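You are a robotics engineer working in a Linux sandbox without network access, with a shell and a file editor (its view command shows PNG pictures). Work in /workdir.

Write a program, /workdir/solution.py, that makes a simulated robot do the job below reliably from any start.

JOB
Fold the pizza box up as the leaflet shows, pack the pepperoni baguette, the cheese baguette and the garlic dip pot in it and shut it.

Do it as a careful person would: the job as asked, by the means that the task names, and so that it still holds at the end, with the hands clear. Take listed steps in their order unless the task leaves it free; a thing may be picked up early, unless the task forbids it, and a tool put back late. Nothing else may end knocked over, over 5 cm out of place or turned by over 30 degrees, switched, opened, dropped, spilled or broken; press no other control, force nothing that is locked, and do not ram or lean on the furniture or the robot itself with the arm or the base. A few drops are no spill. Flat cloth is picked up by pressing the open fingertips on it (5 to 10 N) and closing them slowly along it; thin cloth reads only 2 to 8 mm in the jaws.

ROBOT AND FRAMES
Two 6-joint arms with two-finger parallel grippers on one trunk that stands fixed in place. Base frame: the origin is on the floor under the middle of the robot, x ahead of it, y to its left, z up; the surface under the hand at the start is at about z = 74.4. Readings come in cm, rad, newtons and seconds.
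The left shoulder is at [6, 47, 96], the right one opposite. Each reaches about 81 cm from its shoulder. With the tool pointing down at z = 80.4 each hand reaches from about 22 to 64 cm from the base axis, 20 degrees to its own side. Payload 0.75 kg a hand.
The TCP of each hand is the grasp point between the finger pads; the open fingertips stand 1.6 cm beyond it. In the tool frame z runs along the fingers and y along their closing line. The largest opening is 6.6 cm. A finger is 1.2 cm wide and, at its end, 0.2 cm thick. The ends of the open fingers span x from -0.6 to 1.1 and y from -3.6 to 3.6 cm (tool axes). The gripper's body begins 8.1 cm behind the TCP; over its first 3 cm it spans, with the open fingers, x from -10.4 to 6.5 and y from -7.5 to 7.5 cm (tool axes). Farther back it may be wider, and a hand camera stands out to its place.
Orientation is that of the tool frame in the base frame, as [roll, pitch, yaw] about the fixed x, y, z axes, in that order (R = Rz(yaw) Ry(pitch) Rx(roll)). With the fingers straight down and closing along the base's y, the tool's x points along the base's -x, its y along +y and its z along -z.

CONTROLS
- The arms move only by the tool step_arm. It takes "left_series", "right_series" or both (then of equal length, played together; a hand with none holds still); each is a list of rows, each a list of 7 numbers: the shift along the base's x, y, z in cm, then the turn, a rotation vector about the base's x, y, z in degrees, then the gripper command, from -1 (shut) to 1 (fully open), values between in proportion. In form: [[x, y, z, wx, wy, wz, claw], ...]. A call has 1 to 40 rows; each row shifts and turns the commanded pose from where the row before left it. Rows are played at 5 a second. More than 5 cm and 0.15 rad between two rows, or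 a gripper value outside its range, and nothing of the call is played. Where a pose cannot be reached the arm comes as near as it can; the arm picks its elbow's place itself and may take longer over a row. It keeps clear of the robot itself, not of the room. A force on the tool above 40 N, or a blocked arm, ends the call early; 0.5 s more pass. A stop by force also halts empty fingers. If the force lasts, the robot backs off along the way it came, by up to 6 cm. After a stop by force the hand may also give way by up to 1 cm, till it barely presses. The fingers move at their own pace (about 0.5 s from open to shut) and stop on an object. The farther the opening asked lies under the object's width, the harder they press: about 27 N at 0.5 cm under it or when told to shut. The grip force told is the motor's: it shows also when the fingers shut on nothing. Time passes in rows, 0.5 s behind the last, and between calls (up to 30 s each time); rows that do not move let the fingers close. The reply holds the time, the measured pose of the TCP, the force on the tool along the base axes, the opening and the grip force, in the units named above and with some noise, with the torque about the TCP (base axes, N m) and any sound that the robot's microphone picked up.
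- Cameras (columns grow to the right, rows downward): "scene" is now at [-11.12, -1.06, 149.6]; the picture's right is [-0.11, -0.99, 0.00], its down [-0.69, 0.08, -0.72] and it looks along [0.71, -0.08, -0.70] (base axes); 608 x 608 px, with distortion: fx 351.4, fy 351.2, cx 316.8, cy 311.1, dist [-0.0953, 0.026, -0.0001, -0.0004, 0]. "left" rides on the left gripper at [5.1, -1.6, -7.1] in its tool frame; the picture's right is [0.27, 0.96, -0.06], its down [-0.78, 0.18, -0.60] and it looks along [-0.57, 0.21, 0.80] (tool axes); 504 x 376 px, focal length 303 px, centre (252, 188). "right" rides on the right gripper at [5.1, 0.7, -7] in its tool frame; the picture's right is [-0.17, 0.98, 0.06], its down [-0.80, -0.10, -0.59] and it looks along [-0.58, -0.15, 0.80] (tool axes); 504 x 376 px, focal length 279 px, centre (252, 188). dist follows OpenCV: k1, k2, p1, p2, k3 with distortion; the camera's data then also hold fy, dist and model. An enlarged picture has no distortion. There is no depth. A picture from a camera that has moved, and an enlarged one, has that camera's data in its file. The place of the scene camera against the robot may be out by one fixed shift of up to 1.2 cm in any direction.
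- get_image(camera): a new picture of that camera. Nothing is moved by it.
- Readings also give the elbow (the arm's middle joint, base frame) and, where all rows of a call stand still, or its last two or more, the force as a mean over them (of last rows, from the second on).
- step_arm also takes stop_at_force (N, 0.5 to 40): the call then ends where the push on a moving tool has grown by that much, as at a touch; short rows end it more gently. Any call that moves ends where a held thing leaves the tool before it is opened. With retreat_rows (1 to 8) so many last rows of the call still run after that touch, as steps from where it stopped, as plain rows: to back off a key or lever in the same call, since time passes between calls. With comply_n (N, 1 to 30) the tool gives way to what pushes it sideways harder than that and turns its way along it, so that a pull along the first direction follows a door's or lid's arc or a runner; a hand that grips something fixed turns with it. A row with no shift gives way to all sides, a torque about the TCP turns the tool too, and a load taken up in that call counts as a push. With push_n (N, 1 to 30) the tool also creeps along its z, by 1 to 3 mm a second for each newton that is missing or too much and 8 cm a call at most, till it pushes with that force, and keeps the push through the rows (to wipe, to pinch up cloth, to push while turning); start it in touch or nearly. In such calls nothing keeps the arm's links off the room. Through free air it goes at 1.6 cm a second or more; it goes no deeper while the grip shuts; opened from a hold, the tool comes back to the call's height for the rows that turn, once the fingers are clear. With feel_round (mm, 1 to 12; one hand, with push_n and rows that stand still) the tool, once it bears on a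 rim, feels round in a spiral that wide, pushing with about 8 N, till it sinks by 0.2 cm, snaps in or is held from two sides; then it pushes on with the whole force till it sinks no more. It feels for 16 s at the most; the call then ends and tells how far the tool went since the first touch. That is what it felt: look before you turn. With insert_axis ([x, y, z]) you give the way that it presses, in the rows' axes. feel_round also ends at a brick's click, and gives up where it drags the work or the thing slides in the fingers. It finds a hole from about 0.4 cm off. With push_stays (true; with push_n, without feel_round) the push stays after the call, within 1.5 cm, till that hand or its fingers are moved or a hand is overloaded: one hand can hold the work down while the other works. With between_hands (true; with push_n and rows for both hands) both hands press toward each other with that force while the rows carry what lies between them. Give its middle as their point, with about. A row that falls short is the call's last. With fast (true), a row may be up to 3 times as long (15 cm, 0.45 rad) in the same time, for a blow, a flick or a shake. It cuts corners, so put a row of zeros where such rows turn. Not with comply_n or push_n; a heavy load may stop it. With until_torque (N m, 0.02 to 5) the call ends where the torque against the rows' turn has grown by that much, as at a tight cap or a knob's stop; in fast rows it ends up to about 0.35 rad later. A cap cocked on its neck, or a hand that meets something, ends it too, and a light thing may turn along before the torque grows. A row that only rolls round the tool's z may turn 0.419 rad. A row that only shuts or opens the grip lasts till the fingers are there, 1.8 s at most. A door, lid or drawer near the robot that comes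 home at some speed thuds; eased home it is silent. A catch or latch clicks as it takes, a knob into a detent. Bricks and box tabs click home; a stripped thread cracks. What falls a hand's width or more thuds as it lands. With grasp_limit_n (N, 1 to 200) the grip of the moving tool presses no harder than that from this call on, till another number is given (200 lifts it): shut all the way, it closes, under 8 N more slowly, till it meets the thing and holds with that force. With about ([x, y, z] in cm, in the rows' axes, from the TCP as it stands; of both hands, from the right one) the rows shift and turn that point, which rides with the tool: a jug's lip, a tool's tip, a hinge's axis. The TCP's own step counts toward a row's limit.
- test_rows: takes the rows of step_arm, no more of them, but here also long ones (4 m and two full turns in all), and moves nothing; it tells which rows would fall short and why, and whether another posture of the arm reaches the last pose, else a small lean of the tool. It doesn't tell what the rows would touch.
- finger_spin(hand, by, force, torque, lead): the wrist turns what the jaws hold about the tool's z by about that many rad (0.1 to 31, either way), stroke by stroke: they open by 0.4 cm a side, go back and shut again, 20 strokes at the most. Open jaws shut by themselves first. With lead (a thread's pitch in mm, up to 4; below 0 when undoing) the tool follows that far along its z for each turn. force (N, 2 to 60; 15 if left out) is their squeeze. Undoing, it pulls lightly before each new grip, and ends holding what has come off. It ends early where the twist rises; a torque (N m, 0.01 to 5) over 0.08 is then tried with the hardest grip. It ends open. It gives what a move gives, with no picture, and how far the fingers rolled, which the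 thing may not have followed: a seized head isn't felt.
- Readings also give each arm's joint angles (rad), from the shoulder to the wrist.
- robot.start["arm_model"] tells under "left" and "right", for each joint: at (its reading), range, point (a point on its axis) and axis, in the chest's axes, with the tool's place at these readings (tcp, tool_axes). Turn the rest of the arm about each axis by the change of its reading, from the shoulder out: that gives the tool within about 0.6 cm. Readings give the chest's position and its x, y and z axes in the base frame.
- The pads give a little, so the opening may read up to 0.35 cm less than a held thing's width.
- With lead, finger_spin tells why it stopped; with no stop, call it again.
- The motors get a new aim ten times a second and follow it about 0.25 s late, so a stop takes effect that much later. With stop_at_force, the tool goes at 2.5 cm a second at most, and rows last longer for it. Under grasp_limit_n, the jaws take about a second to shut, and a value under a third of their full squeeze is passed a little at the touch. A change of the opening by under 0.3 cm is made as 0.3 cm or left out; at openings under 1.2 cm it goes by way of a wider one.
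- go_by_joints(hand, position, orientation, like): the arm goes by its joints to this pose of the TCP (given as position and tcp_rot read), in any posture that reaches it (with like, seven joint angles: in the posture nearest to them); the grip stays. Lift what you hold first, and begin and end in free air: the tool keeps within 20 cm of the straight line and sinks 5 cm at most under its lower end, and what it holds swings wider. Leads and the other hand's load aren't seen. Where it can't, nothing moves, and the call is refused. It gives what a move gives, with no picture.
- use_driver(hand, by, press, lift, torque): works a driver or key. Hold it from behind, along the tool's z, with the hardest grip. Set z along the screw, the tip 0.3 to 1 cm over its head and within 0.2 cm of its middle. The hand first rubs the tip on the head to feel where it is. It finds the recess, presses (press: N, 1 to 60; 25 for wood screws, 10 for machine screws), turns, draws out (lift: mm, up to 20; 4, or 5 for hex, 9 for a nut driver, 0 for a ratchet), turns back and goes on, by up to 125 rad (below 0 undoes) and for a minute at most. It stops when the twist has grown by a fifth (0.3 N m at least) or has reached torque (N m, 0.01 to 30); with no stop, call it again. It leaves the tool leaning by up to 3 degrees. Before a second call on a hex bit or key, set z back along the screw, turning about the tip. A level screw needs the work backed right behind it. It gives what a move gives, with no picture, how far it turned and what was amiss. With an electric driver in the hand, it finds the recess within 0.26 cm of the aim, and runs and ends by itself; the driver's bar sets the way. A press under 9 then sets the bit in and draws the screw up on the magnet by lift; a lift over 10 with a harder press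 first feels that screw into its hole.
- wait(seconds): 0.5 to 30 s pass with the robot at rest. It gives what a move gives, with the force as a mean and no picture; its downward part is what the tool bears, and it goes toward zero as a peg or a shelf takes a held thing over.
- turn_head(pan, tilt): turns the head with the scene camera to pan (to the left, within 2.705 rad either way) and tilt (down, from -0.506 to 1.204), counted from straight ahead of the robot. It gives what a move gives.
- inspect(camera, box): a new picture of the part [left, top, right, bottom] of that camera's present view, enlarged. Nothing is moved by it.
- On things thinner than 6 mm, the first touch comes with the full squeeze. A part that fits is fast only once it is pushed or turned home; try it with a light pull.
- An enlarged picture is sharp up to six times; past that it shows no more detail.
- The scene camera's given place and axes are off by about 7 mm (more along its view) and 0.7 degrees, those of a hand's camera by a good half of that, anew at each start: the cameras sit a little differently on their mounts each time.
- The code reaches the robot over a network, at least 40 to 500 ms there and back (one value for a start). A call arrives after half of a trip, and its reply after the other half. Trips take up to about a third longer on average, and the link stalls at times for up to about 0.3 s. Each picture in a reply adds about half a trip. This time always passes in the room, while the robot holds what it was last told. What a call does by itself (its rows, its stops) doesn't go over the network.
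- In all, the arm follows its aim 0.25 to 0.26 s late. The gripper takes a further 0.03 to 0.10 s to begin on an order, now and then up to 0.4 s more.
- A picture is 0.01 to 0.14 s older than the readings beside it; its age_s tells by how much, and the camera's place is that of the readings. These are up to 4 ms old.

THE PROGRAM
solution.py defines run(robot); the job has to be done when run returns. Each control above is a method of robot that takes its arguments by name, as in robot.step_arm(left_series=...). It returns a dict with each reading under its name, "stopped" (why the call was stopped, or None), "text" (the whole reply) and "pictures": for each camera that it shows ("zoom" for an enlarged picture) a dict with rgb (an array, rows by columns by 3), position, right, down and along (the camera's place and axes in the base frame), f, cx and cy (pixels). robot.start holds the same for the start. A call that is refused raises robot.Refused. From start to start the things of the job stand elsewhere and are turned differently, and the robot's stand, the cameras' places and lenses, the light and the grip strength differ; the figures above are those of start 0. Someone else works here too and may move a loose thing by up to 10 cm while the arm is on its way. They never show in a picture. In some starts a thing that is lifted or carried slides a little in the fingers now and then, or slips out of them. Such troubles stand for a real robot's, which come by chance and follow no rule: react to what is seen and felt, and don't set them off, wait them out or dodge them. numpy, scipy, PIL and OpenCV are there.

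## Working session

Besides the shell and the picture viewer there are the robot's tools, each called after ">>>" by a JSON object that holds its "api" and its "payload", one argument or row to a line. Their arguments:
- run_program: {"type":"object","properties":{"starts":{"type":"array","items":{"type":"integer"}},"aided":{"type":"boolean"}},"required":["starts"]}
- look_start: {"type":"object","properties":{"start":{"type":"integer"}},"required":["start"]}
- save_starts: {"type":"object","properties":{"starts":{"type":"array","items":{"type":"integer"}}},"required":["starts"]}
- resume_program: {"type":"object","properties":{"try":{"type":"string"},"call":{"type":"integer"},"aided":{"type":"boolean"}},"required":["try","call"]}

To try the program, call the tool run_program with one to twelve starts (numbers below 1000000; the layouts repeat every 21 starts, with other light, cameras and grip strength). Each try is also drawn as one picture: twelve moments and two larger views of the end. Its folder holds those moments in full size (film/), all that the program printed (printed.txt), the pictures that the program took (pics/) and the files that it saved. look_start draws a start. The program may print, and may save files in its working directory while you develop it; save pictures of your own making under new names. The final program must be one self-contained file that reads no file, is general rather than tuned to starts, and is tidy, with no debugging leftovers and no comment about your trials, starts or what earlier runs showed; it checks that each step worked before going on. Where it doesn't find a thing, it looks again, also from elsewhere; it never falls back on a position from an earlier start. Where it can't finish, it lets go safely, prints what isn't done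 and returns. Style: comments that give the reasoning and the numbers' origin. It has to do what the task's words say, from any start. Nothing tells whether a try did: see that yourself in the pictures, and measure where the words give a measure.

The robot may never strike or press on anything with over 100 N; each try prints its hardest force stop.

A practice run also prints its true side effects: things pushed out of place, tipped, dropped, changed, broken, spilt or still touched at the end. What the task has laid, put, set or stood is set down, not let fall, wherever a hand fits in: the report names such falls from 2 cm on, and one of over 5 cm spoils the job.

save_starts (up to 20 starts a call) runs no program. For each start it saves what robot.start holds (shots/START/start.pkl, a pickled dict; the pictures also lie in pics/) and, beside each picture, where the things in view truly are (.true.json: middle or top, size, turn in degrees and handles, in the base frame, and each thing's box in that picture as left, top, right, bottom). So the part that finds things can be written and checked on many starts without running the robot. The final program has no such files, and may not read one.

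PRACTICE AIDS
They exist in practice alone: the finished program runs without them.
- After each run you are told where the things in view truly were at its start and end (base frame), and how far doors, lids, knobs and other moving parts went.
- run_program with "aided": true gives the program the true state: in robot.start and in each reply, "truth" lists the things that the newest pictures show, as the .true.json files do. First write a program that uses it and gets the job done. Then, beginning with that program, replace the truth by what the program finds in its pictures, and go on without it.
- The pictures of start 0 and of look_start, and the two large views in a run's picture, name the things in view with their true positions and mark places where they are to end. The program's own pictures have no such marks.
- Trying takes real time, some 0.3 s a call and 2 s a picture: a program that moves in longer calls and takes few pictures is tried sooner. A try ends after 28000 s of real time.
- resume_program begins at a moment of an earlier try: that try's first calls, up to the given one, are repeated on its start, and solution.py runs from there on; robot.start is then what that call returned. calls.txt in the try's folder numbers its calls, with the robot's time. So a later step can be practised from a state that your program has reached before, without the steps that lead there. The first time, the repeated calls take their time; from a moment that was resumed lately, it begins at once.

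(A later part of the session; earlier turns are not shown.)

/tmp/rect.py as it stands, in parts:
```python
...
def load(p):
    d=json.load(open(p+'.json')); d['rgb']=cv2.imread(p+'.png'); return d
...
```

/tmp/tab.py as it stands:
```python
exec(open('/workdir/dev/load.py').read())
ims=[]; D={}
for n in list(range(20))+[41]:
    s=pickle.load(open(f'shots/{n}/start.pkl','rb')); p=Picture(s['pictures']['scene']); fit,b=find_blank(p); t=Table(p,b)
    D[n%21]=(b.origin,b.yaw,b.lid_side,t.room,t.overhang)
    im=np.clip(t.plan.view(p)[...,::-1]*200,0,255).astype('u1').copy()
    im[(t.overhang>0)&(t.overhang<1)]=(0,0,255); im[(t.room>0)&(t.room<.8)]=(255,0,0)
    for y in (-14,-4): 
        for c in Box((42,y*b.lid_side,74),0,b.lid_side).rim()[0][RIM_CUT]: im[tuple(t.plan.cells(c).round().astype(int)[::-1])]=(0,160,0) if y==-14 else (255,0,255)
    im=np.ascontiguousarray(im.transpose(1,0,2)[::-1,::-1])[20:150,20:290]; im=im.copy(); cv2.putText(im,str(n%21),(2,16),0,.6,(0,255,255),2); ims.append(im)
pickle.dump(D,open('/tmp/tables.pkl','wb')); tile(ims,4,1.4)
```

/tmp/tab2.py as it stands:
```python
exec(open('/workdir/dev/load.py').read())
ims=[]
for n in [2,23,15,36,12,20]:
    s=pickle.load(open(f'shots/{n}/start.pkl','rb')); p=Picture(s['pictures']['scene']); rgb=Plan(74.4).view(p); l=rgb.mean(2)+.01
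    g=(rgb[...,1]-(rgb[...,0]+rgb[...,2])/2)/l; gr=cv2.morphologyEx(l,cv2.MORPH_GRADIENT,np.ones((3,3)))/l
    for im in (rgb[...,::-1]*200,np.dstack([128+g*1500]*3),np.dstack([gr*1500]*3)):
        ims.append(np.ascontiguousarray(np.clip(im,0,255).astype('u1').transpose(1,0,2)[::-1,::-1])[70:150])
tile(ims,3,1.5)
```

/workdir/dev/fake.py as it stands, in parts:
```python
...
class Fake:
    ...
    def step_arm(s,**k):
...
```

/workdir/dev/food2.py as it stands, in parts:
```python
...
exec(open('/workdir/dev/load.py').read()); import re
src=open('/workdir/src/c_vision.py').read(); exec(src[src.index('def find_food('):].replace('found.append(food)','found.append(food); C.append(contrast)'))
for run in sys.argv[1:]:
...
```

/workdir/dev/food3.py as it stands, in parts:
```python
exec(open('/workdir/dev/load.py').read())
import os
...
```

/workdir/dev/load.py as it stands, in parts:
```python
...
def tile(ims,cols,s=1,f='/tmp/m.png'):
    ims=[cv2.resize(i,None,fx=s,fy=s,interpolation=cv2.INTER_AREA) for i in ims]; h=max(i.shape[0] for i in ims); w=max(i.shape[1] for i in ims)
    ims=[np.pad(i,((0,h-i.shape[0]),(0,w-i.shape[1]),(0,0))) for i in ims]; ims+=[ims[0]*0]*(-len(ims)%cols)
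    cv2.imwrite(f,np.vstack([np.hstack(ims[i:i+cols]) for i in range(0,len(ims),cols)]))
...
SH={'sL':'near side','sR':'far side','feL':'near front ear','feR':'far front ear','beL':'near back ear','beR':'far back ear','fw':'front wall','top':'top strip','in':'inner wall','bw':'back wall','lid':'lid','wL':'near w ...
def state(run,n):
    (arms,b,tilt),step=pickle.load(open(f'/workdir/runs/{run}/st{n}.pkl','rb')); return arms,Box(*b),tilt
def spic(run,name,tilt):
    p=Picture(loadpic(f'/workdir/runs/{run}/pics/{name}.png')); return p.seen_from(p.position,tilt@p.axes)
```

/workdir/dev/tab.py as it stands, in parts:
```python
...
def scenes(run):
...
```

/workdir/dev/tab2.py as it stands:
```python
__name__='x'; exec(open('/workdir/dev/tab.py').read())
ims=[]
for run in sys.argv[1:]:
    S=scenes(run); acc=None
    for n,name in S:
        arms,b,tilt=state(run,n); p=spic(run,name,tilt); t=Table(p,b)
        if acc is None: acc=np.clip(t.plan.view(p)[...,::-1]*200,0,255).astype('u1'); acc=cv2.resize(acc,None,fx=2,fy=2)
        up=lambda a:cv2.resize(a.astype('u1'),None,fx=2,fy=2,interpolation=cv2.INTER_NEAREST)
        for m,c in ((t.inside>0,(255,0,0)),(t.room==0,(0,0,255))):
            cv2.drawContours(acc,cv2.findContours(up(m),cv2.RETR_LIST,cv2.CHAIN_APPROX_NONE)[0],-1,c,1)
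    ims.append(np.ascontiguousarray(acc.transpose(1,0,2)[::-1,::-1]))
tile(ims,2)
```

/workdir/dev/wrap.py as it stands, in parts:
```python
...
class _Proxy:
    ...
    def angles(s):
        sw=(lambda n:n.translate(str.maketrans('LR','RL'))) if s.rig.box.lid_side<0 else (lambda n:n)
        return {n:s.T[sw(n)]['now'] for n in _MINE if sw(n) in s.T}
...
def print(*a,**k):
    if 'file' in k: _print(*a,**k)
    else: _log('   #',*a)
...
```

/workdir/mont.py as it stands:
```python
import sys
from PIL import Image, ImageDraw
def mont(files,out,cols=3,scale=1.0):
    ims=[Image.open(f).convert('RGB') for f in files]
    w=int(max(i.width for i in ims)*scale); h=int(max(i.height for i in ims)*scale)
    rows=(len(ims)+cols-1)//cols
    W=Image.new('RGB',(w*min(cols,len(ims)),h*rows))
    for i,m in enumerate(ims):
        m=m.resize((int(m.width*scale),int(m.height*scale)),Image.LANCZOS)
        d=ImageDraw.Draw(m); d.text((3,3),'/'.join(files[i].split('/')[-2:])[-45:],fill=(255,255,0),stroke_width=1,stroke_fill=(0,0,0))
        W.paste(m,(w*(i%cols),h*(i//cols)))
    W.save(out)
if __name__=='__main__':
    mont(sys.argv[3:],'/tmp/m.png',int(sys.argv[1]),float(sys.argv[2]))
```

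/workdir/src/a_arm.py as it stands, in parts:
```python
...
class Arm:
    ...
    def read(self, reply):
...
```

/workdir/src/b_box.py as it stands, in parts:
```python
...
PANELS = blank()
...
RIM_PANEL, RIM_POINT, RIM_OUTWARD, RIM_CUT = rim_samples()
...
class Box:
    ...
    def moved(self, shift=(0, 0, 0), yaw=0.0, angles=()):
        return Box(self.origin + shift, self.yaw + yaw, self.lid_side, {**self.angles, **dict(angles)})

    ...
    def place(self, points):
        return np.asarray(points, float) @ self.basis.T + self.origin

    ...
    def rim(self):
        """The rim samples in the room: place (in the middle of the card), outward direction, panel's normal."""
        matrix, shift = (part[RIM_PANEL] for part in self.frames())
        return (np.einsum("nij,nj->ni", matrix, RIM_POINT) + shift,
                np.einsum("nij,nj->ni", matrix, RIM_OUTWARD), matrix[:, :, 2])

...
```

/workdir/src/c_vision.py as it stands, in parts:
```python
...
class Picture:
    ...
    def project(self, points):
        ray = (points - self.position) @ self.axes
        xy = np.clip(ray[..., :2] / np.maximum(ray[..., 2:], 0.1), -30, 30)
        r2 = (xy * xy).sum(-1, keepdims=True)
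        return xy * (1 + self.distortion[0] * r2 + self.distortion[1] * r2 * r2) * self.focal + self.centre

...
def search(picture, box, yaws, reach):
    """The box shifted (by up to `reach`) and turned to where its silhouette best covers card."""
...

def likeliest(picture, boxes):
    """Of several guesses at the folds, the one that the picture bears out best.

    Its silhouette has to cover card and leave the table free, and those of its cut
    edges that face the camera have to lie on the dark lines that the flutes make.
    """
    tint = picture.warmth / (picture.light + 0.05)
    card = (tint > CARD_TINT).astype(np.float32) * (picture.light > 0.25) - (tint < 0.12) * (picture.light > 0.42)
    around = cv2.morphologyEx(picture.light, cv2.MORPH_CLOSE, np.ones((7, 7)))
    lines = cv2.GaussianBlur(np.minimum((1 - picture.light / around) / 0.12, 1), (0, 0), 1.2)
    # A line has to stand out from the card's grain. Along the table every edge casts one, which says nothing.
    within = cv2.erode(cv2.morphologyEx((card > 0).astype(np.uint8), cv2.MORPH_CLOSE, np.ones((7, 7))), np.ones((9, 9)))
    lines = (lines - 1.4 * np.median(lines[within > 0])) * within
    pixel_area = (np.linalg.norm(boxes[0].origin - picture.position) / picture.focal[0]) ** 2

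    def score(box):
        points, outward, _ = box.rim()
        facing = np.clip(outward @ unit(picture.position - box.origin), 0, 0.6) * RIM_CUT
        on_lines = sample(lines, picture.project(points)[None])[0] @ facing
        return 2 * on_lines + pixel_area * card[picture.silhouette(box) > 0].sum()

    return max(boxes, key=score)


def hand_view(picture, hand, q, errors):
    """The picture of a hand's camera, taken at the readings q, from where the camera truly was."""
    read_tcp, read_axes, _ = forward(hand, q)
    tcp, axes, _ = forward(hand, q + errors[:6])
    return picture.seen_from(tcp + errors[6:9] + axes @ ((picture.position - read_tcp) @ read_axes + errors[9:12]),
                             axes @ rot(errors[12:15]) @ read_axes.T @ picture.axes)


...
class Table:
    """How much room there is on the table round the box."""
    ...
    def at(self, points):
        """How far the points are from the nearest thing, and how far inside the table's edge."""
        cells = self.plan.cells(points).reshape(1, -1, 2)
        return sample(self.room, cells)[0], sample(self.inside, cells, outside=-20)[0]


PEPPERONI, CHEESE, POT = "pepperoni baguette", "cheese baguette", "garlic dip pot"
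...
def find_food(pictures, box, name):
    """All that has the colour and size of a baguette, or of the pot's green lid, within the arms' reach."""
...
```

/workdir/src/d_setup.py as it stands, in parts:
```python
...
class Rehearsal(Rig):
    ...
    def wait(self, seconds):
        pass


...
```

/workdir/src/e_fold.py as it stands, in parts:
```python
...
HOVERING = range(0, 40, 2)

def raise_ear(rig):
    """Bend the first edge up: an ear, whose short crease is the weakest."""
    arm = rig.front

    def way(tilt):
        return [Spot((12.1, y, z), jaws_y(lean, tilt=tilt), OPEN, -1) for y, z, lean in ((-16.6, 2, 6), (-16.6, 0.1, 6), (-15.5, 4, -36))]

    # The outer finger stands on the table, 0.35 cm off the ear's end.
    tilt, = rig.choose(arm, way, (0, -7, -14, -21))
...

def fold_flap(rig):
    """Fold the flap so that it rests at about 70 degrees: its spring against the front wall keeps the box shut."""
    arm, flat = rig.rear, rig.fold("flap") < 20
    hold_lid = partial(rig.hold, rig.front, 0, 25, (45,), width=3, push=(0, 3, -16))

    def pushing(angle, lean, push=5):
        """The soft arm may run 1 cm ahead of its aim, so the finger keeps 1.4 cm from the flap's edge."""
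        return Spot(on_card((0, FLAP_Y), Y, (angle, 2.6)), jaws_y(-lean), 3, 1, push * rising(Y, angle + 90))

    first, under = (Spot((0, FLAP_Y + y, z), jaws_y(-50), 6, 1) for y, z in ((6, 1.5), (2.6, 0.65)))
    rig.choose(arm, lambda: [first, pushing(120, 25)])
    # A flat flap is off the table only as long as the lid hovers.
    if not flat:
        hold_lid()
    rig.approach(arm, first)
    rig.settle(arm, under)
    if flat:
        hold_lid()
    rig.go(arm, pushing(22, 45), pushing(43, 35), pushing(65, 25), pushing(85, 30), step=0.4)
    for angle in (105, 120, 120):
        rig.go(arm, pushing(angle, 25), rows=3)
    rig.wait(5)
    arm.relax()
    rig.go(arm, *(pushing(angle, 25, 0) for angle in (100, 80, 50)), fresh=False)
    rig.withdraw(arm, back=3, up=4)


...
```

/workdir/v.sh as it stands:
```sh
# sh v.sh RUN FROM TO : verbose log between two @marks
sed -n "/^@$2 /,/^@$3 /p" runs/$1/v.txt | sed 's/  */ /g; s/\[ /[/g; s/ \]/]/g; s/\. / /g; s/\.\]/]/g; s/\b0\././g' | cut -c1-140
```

```bash
cd /workdir && sh v.sh 063_start116 546 615 | cut -c1-130; sh v.sh 063_start113 614 629 | cut -c1-130; sh v.sh 063_start113 413 431 | cut -c1-130; ls runs/063_start116/pics | grep "right.png\|left.png" | tail -3
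```

```text
@546 t=1392 put_in pepperoni baguette (array([-9.9, -37.3]), 65, 5.3) -8.0
 chose put_in r [10, 0, 0, 0] 1 strain .0
 551 put_in r [-10 -37.3 3.8] e [-.1 0 -0] F [2 -1 5] w6.6 in=94 x=435 y=-93 yaw=0
 552 put_in r [-10 -37.3 3.1] e [-.1 -0 -0] F [-8 0 4] w6.6
 553 put_in r [-10 -37.3 3.1] e [.2 .1 0] F [1 0 -7] w6.6
 554 put_in r [-10 -37.3 3.1] e [0 -0 -0] F [-4 1 2] w6.6
 555 put_in r [-10 -37.3 .8] e [-.1 0 0] F [1 0 5] w6.6
 558 put_in r [-10 -37.3 7.5] e [.2 0 .1] F [0 0 -10] w5.1
 559 put_in r [4.3 -1.6 7.5] e [-.3 -.4 -.9] F [-12 -9 0] w5.1
 561 put_in r [4.3 -1.6 .8] e [0 -.1 .1] F [2 2 4] w5.1
 562 put_in r [4.3 -1.6 .8] e [.1 0 -0] F [-4 -2 3] w5.1
 = [42.3 -9.5] -1 p608
@571 t=1432 put_in cheese baguette (array([-8.1, -30.2]), 74, 5.3) 8.0
 chose put_in r [0, 0, 0, 0] 1 strain .0
 576 put_in r [-8.1 -30.2 3.8] e [-0 -0 .1] F [2 1 4] w6.3
 577 put_in r [-8.1 -30.2 3.1] e [.1 -0 -.1] F [-6 -2 5] w6.3
 578 put_in r [-8.1 -30.2 .8] e [-.1 -0 0] F [-6 -2 5] w6.3
 581 put_in r [-8.1 -30.2 7.5] e [-.1 -.1 -0] F [0 0 -10] w5.1
 582 put_in r [-4.3 -1.6 7.5] e [-.2 -.2 -.4] F [-9 -9 1] w5.1
 584 put_in r [-4.3 -1.6 .8] e [.1 -.1 -.1] F [2 3 6] w5.2
 585 put_in r [-4.3 -1.6 .8] e [-.1 .1 -.1] F [12 13 -8] w5.0
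 586 put_in r [-4.3 -1.6 .8] e [.1 -.2 .1] F [0 0 -10] w5.0
 = [42.3 -9.5] -1 p633
@595 t=1474 put_in garlic dip pot (array([-21 , 28.4]), -4, 3.4) 0
 chose put_in l [20, -90, 0, 0] 1 strain .5
 600 put_in l [-21.4 28.4 3.8] e [-0 .1 -.1] F [1 -1 5] w6.5
 601 put_in l [-21.4 28.4 3] e [-0 0 -.1] F [-5 6 4] w6.5
 602 put_in l [-21.4 28.4 .8] e [-0 -.1 .1] F [-5 7 5] w6.5
 605 put_in l [-21.4 28.4 11.2] e [.2 .2 -.1] F [0 0 -10] w4.3
 606 put_in l [0 5.9 11.2] e [-.3 -0 -1.1] F [-17 20 0] w4.3
 608 put_in l [0 5.9 1.1] e [-.1 .3 -0] F [-2 2 4] w4.3
 609 put_in l [0 5.9 1.1] e [-.1 0 0] F [-13 14 2] w4.3
 = [42.3 -9.5] -1 p656
@615 STEP shut
@614 t=1469 put_in garlic dip pot (array([-21.2, 47.4]), 0, 3.9) 0
 chose put_in l [30, -90, 0, 0] -1 strain .1
 619 put_in l [-21.3 47.4 3.8] e [-.2 -0 0] F [2 0 4] w6.6
 620 put_in l [-21.3 47.4 3] e [.1 -.1 -0] F [-6 1 5] w6.6
 621 put_in l [-21.3 47.4 .8] e [0 -0 -.1] F [1 0 5] w6.6
 # Letting go and looking again: the garlic dip pot is not in the fingers.
 = [42.2 -9.1] -1 p669
@629 t=1497 put_in garlic dip pot (array([-18.9, 55.6]), -45, 4.4) 0
@413 t=1047 crease_wing -1
 chose crease_wing l [20, 0] 1 strain .0
 416 crease_wing l [-11.3 27 2] e [-.1 .2 -0] F [1 -1 5] w0.0 y=-149
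 417 crease_wing l [-11.3 27 .6] e [.1 0 -.1] F [-4 7 15] w0.0
 press l [-11.25 27.03 .55]
 chose pinch_side r [30] -1 strain .0
 420 pinch_side r [10.3 -2 5.9] e [.1 -.2 -.1] F [0 0 5] w3.5
 421 pinch_side r [10.2 -2 3.1] e [-.2 -.1 -.1] F [3 0 4] w3.5
 422 pinch_side r [10.2 -2 3.1] e [.1 .1 -0] F [-11 -3 2] w0.2
 ! 423 tip_up stopped stopped in row 19 (right hand): the held thing left the tool; the commanded pose is n
 424 tip_up r [0 -2 18.1] e [4.3 0 -2.8] F [-4 -2 -1] w0.0 x=421 y=-153
 425 tip_up r [8.1 -2 9.6] e [-.3 -.1 -.4] F [-11 -4 1] w0.0
 427 tip_up r [10.2 -2 3.3] e [0 -.2 .2] F [-14 -3 3] w0.0 wL=4 x=419 y=-150
 = [38.8 -14.7] -1 bw=0(1) wL=4(4) p472
@431 t=1089 drag_box 42,-11,0
591_right.png
616_right.png
641_left.png
```

```bash
cd /workdir && P=runs/063_start116/pics; ls $P | grep png | awk -F_ '$1>=586 && $1<=640' | tr '\n' ' '; Q=runs/063_start113/pics;  ls $Q | grep left.png | tail -2; python3 mont.py 2 0.9 $P/591_right.png $P/616_right.png $(ls $Q/*left.png | tail -2)
```

```text
586_scene.png 587_zoom.png 588_zoom.png 589_zoom.png 591_right.png 593_zoom.png 603_zoom.png 608_zoom.png 609_zoom.png 610_zoom.png 611_zoom.png 612_zoom.png 613_zoom.png 614_zoom.png 616_right.png 618_zoom.png 626_zoom.png 633_zoom.png 634_zoom.png 635_zoom.png 636_zoom.png 637_zoom.png 638_zoom.png 639_zoom.png 659_left.png
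674_left.png
```

View /tmp/m.png

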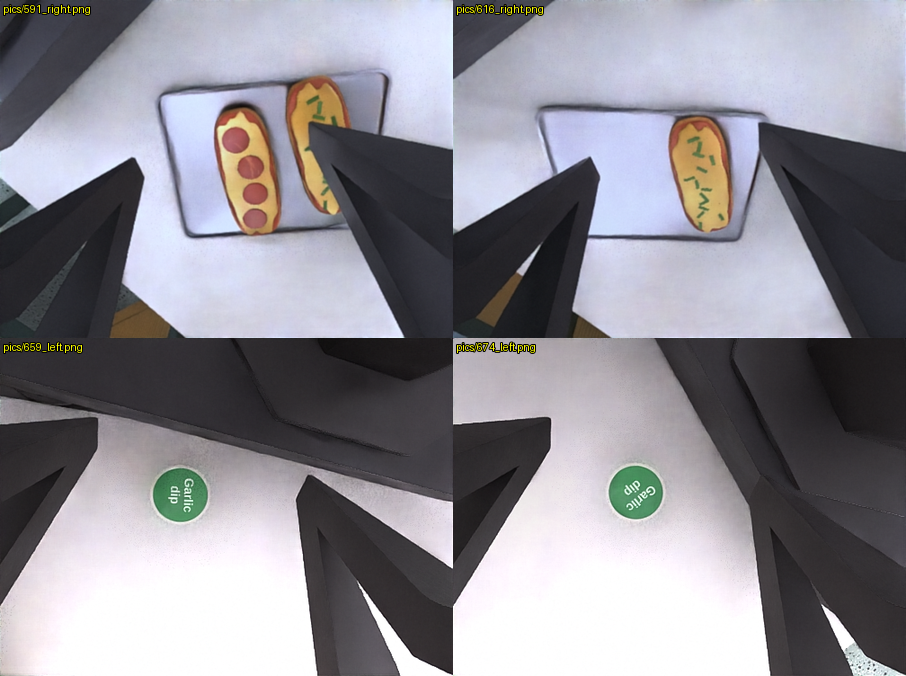

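```bash
cd /workdir && python3 - <<'E'
import cv2,numpy as np
ims=[cv2.imread(f'runs/{r}') for r in ('063_start116/pics/626_zoom.png','063_start116/pics/633_zoom.png')]
print([i.shape for i in ims])
cv2.imwrite('/tmp/m.png',np.hstack([cv2.resize(i[i.shape[0]//2-130:i.shape[0]//2+120,270:540],None,fx=1.8,fy=1.8) for i in ims]))
E
cat runs/063_start116/printed.txt | head
```

```text
[(608, 608, 3), (608, 608, 3)]
```

View /tmp/m.png

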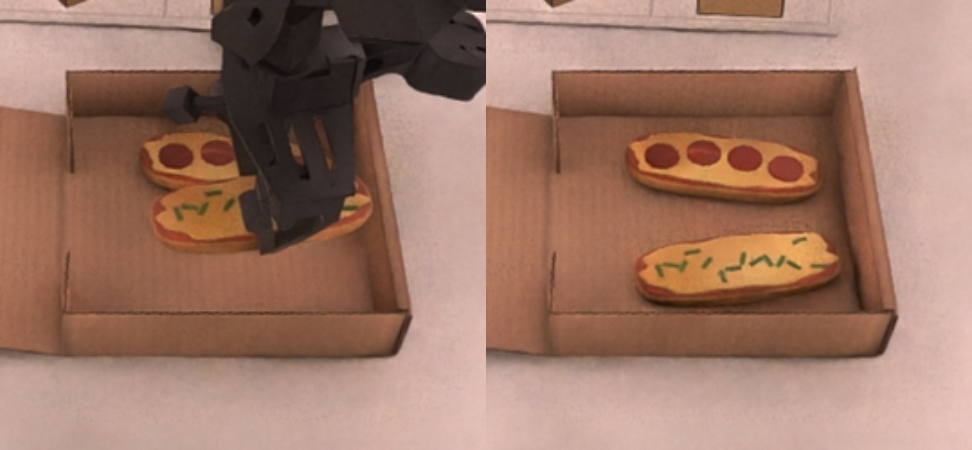

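```bash
cd /workdir && cat > solution.py <<'E'
def run(robot):
    r=robot.wait(seconds=.5); print(r['right_grip_width'],r['right_gripper_force'])
    r=robot.step_arm(right_series=[[0,0,0,0,0,0,0.9]]*3); print(r['right_grip_width'],r['right_gripper_force'])
    r=robot.step_arm(right_series=[[0,0,2,0,0,0,0.9]]*5); print(r['right_grip_width'],r['right_gripper_force'])
E
sed -n '584,590p' runs/063_start116/calls.txt
```

```text
584 1460.4 s step_arm
585 1461.8 s step_arm
586 1462.8 s step_arm
587 1465.9 s step_arm
588 1474.1 s step_arm
589 1474.3 s inspect
590 1474.7 s inspect
```

>>> {"api": "resume_program", "payload": {
  "try": "063_start116",
  "call": 586
}}

```text
start 116: the program ran to its end; ended at 1467 s after 3 calls; force stops 1, the hardest at 40 N; side effects: none; picture: runs/064_start116/film.png
truly, at the start (base frame, cm): pizza box middle [36.1, -9.1, 73.5], turned -15.0 degrees; pepperoni baguette middle [33.3, -46.5, 74.6], turned -25.0 degrees; pizza box inside top [36.2, -9.0, 73.6], turned -15.0 degrees; cheese baguette middle [35.2, -39.5, 74.6], turned 163.0 degrees; garlic dip pot middle [27.7, 20.2, 74.5], turned 157.0 degrees; baking tray middle [34.0, -44.2, 73.8], turned -32.0 degrees; pizza box inner wall middle [31.4, -27.0, 73.5], turned to 0.0 degrees (shut 90.0, open 0.0); pizza box wall top middle [32.1, -24.4, 73.5], turned to 0.0 degrees (shut 90.0, open 0.0); pizza box right front ear middle [44.9, -25.1, 73.5], turned to -0.0 degrees (shut 90.0, open 0.0); pizza box front wall middle [32.8, -21.8, 73.5], turned to -0.0 degrees (shut 90.0, open 0.0); pizza box left back ear middle [27.3, 6.6, 73.5], turned to 0.0 degrees (shut 90.0, open 0.0); pizza box left side middle [24.0, -5.9, 73.5], turned to 0.0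 degrees (shut 90.0, open 0.0); pizza box back wall middle [39.4, 3.5, 73.5], turned to -0.0 degrees (shut 90.0, open 0.0); pizza box left lid wing middle [31.5, 18.9, 73.5], turned to 0.0 degrees (shut 90.0, open 0.0); pizza box right side middle [48.3, -12.3, 73.5], turned to 0.0 degrees (shut 90.0, open 0.0); pizza box lid middle [42.6, 15.7, 73.5], turned to 0.0 degrees (shut 90.0, open 0.0)
truly, at the end (base frame, cm): pizza box middle [43.5, -9.3, 73.5], turned 0.0 degrees; pepperoni baguette middle [47.8, -10.8, 74.5], turned -99.0 degrees; pizza box inside top [43.5, -9.1, 73.6], turned 0.0 degrees; cheese baguette middle [39.3, -11.0, 74.5], turned 97.0 degrees; garlic dip pot middle [22.3, 19.3, 74.5], turned 151.0 degrees; pizza box left side middle [33.4, -9.3, 75.9], turned to 90.9 degrees (shut 90.0, open 0.0); pizza box wall top middle [43.5, -19.7, 78.3], turned to 85.1 degrees (shut 90.0, open 0.0); pizza box inner wall middle [43.5, -19.3, 76.0], turned to 94.0 degrees (shut 90.0, open 0.0); pizza box left front ear middle [36.3, -19.6, 75.9], turned to 89.6 degrees (shut 90.0, open 0.0); pizza box front wall middle [43.5, -20.0, 75.9], turned to 89.4 degrees (shut 90.0, open 0.0); pizza box left back ear middle [36.2, 1.0, 75.9], turned to 91.9 degrees (shut 90.0, open 0.0); pizza box right side middle [53.6, -9.3, 75.9], turned to 91.4 degrees (shut 90.0, open 0.0); pizza box right front ear middle [50.7, -19.7, 75.8], turned to 89.6 degrees (shut 90.0, open 0.0); pizza box right back ear middle [51.0, 0.8, 75.8], turned to 93.8 degrees (shut 90.0, open 0.0); pizza box back wall middle [43.6, 3.7, 74.0], turned to 12.7 degrees (shut 90.0, open 0.0); pizza box left lid wing middle [34.1, 16.1, 78.3], turned to 96.5 degrees (shut 90.0, open 0.0)
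truly, parts that move: pizza box inner wall turns from 90 (shut) to 0 (open) degrees: 0 at the start, 0 to 109.3 on the way, 94 at the end; pizza box wall top turns from 90 (shut) to 0 (open) degrees: 0 at the start, 0 to 102.2 on the way, 85.1 at the end; pizza box right front ear turns from 90 (shut) to 0 (open) degrees: -0 at the start, -12 to 172 on the way, 89.6 at the end; pizza box front wall turns from 90 (shut) to 0 (open) degrees: -0 at the start, -1.1 to 91.2 on the way, 89.4 at the end; pizza box left back ear turns from 90 (shut) to 0 (open) degrees: 0 at the start, -10.3 to 172 on the way, 91.9 at the end; pizza box left side turns from 90 (shut) to 0 (open) degrees: 0 at the start, 0 to 139.5 on the way, 90.9 at the end; pizza box back wall turns from 90 (shut) to 0 (open) degrees: -0 at the start, -2.5 to 42.7 on the way, 12.7 at the end; pizza box left lid wing turns from 90 (shut) to 0 (open) degrees: 0 at the start, 0 to 162.3 on the way, 96.5 at the end
5.04 3.7
6.23 0.1
6.23 0.0
```

```bash
cd /workdir && cat > solution.py <<'E'
def run(robot):
    r=robot.step_arm(right_series=[[0,0,0,0,0,0,c] for c in (-1,-1,-.37,.26)],grasp_limit_n=200); print(r['right_grip_width'],r['right_gripper_force'])
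    r=robot.step_arm(right_series=[[0,0,0,0,0,0,0.9]]*3+[[0,0,2,0,0,0,0.9]]*5); print(r['right_grip_width'],r['right_gripper_force'])
E
```

```text
(no output)
```

>>> {"api": "resume_program", "payload": {
  "try": "063_start116",
  "call": 586
}}

```text
start 116: the program ran to its end; ended at 1467 s after 2 calls; force stops 0; side effects: pizza cheese broken; picture: runs/065_start116/film.png
truly, at the start (base frame, cm): pizza box middle [36.1, -9.1, 73.5], turned -15.0 degrees; pepperoni baguette middle [33.3, -46.5, 74.6], turned -25.0 degrees; pizza box inside top [36.2, -9.0, 73.6], turned -15.0 degrees; cheese baguette middle [35.2, -39.5, 74.6], turned 163.0 degrees; garlic dip pot middle [27.7, 20.2, 74.5], turned 157.0 degrees; baking tray middle [34.0, -44.2, 73.8], turned -32.0 degrees; pizza box inner wall middle [31.4, -27.0, 73.5], turned to 0.0 degrees (shut 90.0, open 0.0); pizza box wall top middle [32.1, -24.4, 73.5], turned to 0.0 degrees (shut 90.0, open 0.0); pizza box right front ear middle [44.9, -25.1, 73.5], turned to -0.0 degrees (shut 90.0, open 0.0); pizza box front wall middle [32.8, -21.8, 73.5], turned to -0.0 degrees (shut 90.0, open 0.0); pizza box left back ear middle [27.3, 6.6, 73.5], turned to 0.0 degrees (shut 90.0, open 0.0); pizza box left side middle [24.0, -5.9, 73.5], turned to 0.0 degrees (shut 90.0, open 0.0); pizza box back wall middle [39.4, 3.5, 73.5], turned to -0.0 degrees (shut 90.0, open 0.0); pizza box left lid wing middle [31.5, 18.9, 73.5], turned to 0.0 degrees (shut 90.0, open 0.0); pizza box right side middle [48.3, -12.3, 73.5], turned to 0.0 degrees (shut 90.0, open 0.0); pizza box lid middle [42.6, 15.7, 73.5], turned to 0.0 degrees (shut 90.0, open 0.0)
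truly, at the end (base frame, cm): pizza box middle [43.5, -9.3, 73.5], turned 0.0 degrees; pepperoni baguette middle [47.8, -10.8, 74.5], turned -99.0 degrees; pizza box inside top [43.5, -9.1, 73.6], turned 0.0 degrees; cheese baguette middle [39.4, -10.9, 74.5], turned 98.0 degrees; garlic dip pot middle [22.3, 19.3, 74.5], turned 151.0 degrees; pizza box left side middle [33.4, -9.3, 75.9], turned to 90.9 degrees (shut 90.0, open 0.0); pizza box wall top middle [43.5, -19.7, 78.3], turned to 85.1 degrees (shut 90.0, open 0.0); pizza box inner wall middle [43.5, -19.3, 76.0], turned to 94.0 degrees (shut 90.0, open 0.0); pizza box left front ear middle [36.3, -19.6, 75.9], turned to 89.6 degrees (shut 90.0, open 0.0); pizza box front wall middle [43.5, -20.0, 75.9], turned to 89.4 degrees (shut 90.0, open 0.0); pizza box right side middle [53.6, -9.3, 75.9], turned to 91.4 degrees (shut 90.0, open 0.0); pizza box right back ear middle [51.0, 0.8, 75.8], turned to 93.8 degrees (shut 90.0, open 0.0); pizza box back wall middle [43.6, 3.7, 74.0], turned to 12.7 degrees (shut 90.0, open 0.0); pizza box left lid wing middle [34.1, 16.1, 78.3], turned to 96.5 degrees (shut 90.0, open 0.0); pizza box lid middle [43.6, 16.0, 76.4], turned to -2.3 degrees (shut 90.0, open 0.0); pizza box right lid wing middle [53.0, 16.0, 78.3], turned to 101.5 degrees (shut 90.0, open 0.0)
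truly, parts that move: pizza box inner wall turns from 90 (shut) to 0 (open) degrees: 0 at the start, 0 to 94 on the way, 94 at the end; pizza box wall top turns from 90 (shut) to 0 (open) degrees: 0 at the start, 0 to 85.1 on the way, 85.1 at the end; pizza box right front ear turns from 90 (shut) to 0 (open) degrees: -0 at the start, -0 to -0 on the way, -0 at the end; pizza box front wall turns from 90 (shut) to 0 (open) degrees: -0 at the start, -0 to 89.4 on the way, 89.4 at the end; pizza box left back ear turns from 90 (shut) to 0 (open) degrees: 0 at the start, 0 to 0 on the way, 0 at the end; pizza box left side turns from 90 (shut) to 0 (open) degrees: 0 at the start, 0 to 90.9 on the way, 90.9 at the end; pizza box back wall turns from 90 (shut) to 0 (open) degrees: -0 at the start, -0 to 12.7 on the way, 12.7 at the end; pizza box left lid wing turns from 90 (shut) to 0 (open) degrees: 0 at the start, 0 to 96.5 on the way, 96.5 at the end
4.48 19.4
6.29 0.0
```

```bash
cd /workdir; python3 dev/tab2.py 063_start116 063_start113; sh v.sh 063_start116 74 92 | cut -c1-120 | tail -3
```

```text
 press l [.04 24.01 .66]
 = [40.2 -7.1] -2 p115
@92 t=216 crease_near_side
```

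View /tmp/m.png

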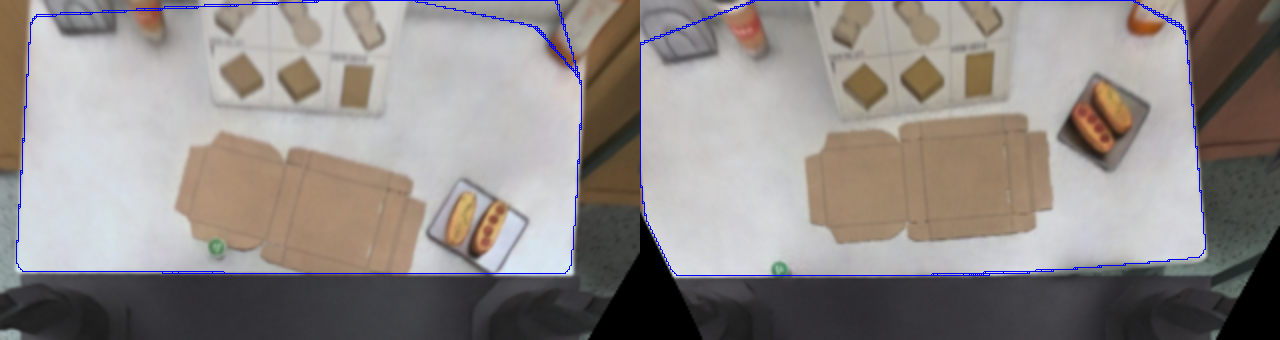

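```bash
cd /workdir && sed -i 's/t.room==0/t.room<0/' dev/tab2.py && cat > dev/pot.py <<'E'
__name__='x'; exec(open('/workdir/dev/tab.py').read())
for run in sys.argv[1:]:
    last=None
    for n,name in scenes(run):
        arms,b,tilt=state(run,n); p=spic(run,name,tilt); t=Table(p,b); F=find_food([p],b,POT)
        if not F: print(n,'none',end=' | '); continue
        c=b.place([*max(F,key=lambda f:f.colour).centre,0]); s='(%.0f,%.0f) room %.0f'%(*c[:2],t.at(c)[0][0])
        if s!=last: print(n,s,'gap %.1f'%(cdist(c[None,:2],b.rim()[0][:,:2]).min()-2.3),end=' | ')
        last=s
    print()
E
python3 dev/pot.py 063_start116
```

```text
4 (26,20) room 36 gap -0.4 | 56 (27,20) room 36 gap -0.4 | 74 (26,20) room 36 gap -0.4 | 92 (26,20) room 37 gap -0.2 | 116 (22,19) room 0 gap 4.3 | 
```

```bash
cd /workdir && grep -A1 "^@446" runs/063_start116/log.txt; grep -A1 "^@153\|^@499" runs/060_start110/log.txt; cat > dev/mis.py <<'E'
# RUN state picture crease angles...: overlay guesses
exec(open('/workdir/dev/load.py').read())
ims=[]
for a in sys.argv[1:]:
    run,n,pic,cr,*A=a.split(','); arms,b,tilt=state(run,int(n)); p=spic(run,pic+'_zoom',tilt); cr=SH[cr]
    im=np.clip(p.rgb[...,::-1]*220,0,255).astype('u1'); k=list(PANELS).index(cr); U=[p.project(b.moved(angles={cr:float(x)}).rim()[0][(RIM_PANEL==k)&RIM_CUT]) for x in A]
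    c=np.vstack(U).mean(0).astype(int); l,t=c[0]-120,c[1]-45; im=cv2.resize(im[t:t+90,l:l+240],None,fx=4,fy=4,interpolation=cv2.INTER_CUBIC)
    for u,col in zip(U,((0,0,255),(0,255,0))):
        for q in u[::4]: cv2.circle(im,tuple(((q-(l,t)+.5)*4).astype(int)),2,col,-1)
    ims.append(im)
tile(ims,1)
E
python3 dev/mis.py 063_start116,467,$(grep -A1 "^@446" runs/063_start116/log.txt | grep -o "p[0-9]*$" | tr -d p),wL,64,89 060_start110,172,$(grep -A1 "^@153" runs/060_start110/log.txt | grep -o "p[0-9]*$" | tr -d p),sL,64,81 060_start110,518,$(grep -A1 "^@499" runs/060_start110/log.txt | grep -o "p[0-9]*$" | tr -d p),wL,64,86
```

```text
@446 t=1160 fold_wing -1
   = [ 43.5 -18.3] 2 bw=0(0) wL=64(89) p509
@153 t=331 fold_side -1
   = [42.6 -0.4] 6 sL=64(81) p203
--
@499 t=1229 fold_wing -1
   = [ 45.5 -20. ] 3 bw=0(1) wL=64(86) p560
```

View /tmp/m.png

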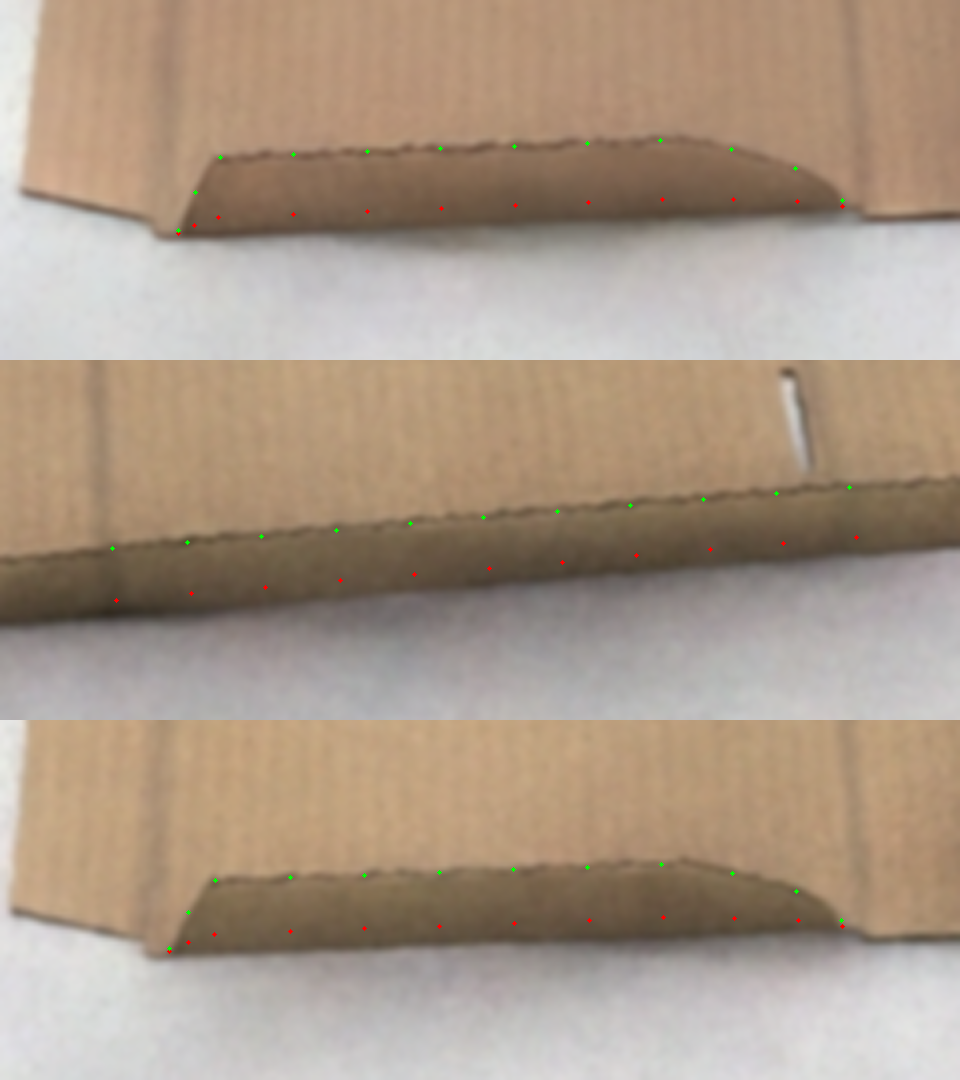

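```bash
cd /workdir && cat > dev/lk.py <<'E'
exec(open('/workdir/dev/load.py').read()); import re
src=open('/workdir/src/c_vision.py').read(); f=src[src.index('def likeliest('):src.index('def hand_view')]
V={'now':f,'e13':f.replace('(9, 9)','(13, 13)'),'e15':f.replace('(9, 9)','(15, 15)')}
G={'fold_side -1':('sL',range(12,100,2)),'fold_side 1':('sR',range(44,112,2)),'fold_wing -1':('wL',range(44,112,2)),'fold_wing 1':('wR',range(44,112,2)),'fold_flap':('flap',range(0,84,4)),'crease_wing 1':('wR',HOVERING),'raise_ear':('feR',HOVERING)}
R={}
for d in sorted(glob.glob('/workdir/runs/059*')+glob.glob('/workdir/runs/060*')+glob.glob('/workdir/runs/063*')):
    run=d.split('/')[-1]; L=open(d+'/log.txt').read()
    for m in re.finditer(r'@\d+ t=\d+ ([^\n]*)\n(?:[^@=]*\n)?   = ([^\n]*) p(\d+)\n(?=@(\d+))',L):
        if m[1].strip() not in G: continue
        k,rg=G[m[1].strip()]; tr=re.search(k+r'=-?\d+\((\d+)',m[2])
        if not tr: continue
        arms,b,tilt=state(run,int(m[4])); p=spic(run,'%03d_zoom'%int(m[3]),tilt); B=[b.moved(angles={SH[k]:a}) for a in rg]
        for v,c in V.items(): exec(c); R.setdefault((m[1].strip(),v),[]).append(likeliest(p,B).angles[SH[k]]-int(tr[1]))
for k in sorted(R): print(k,*R[k])
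E
python3 dev/lk.py
```

```text
('crease_wing 1', 'e13') -4 -12 -6 -3 -2 -1 -1 0 0 -5 -1
('crease_wing 1', 'e15') -4 -12 -6 -3 -2 -1 -1 0 0 -5 -1
('crease_wing 1', 'now') -4 -12 -6 -3 -2 -1 -1 0 0 -5 -1
('fold_flap', 'e13') 4 3 3 4 1 5 1 3 -1 2 1 3
('fold_flap', 'e15') 4 3 3 4 1 5 1 3 -1 2 1 3
('fold_flap', 'now') 4 3 3 4 1 5 1 3 -1 2 1 3
('fold_side -1', 'e13') 0 1 0 0 -1 0 1 1 3 1 1 -1 0 -1
('fold_side -1', 'e15') 0 1 0 0 -1 0 1 1 3 1 1 -1 0 -1
('fold_side -1', 'now') 0 1 0 0 -1 0 1 1 3 1 1 -1 0 -1
('fold_side 1', 'e13') 3 4 2 2 2 1 0 2 1 1
('fold_side 1', 'e15') 3 4 2 2 2 1 0 2 1 1
('fold_side 1', 'now') 3 4 2 2 2 1 0 2 1 1
('fold_wing -1', 'e13') -1 -2 -1 7 0 0 0 -2 -1 0 0 -1 -1
('fold_wing -1', 'e15') -1 -2 -1 9 0 0 0 -2 -1 0 0 -1 -1
('fold_wing -1', 'now') -1 -2 -1 5 0 -22 0 -2 -1 0 0 -25 -1
('fold_wing 1', 'e13') 3 5 2 2 2 1 0 1 3 2
('fold_wing 1', 'e15') 3 5 2 2 2 1 0 1 3 2
('fold_wing 1', 'now') 3 5 2 2 2 1 0 1 3 2
('raise_ear', 'e13') 1 -2 0 -2 -3 -1 -4 -2 -2 -3 -4 -2 -2 -1
('raise_ear', 'e15') 1 -2 0 -2 -3 -1 -2 -2 -2 -3 -4 -2 -2 -1
('raise_ear', 'now') -1 -2 0 -2 -3 -1 -4 -4 -2 -3 -4 -2 -2 -1
```

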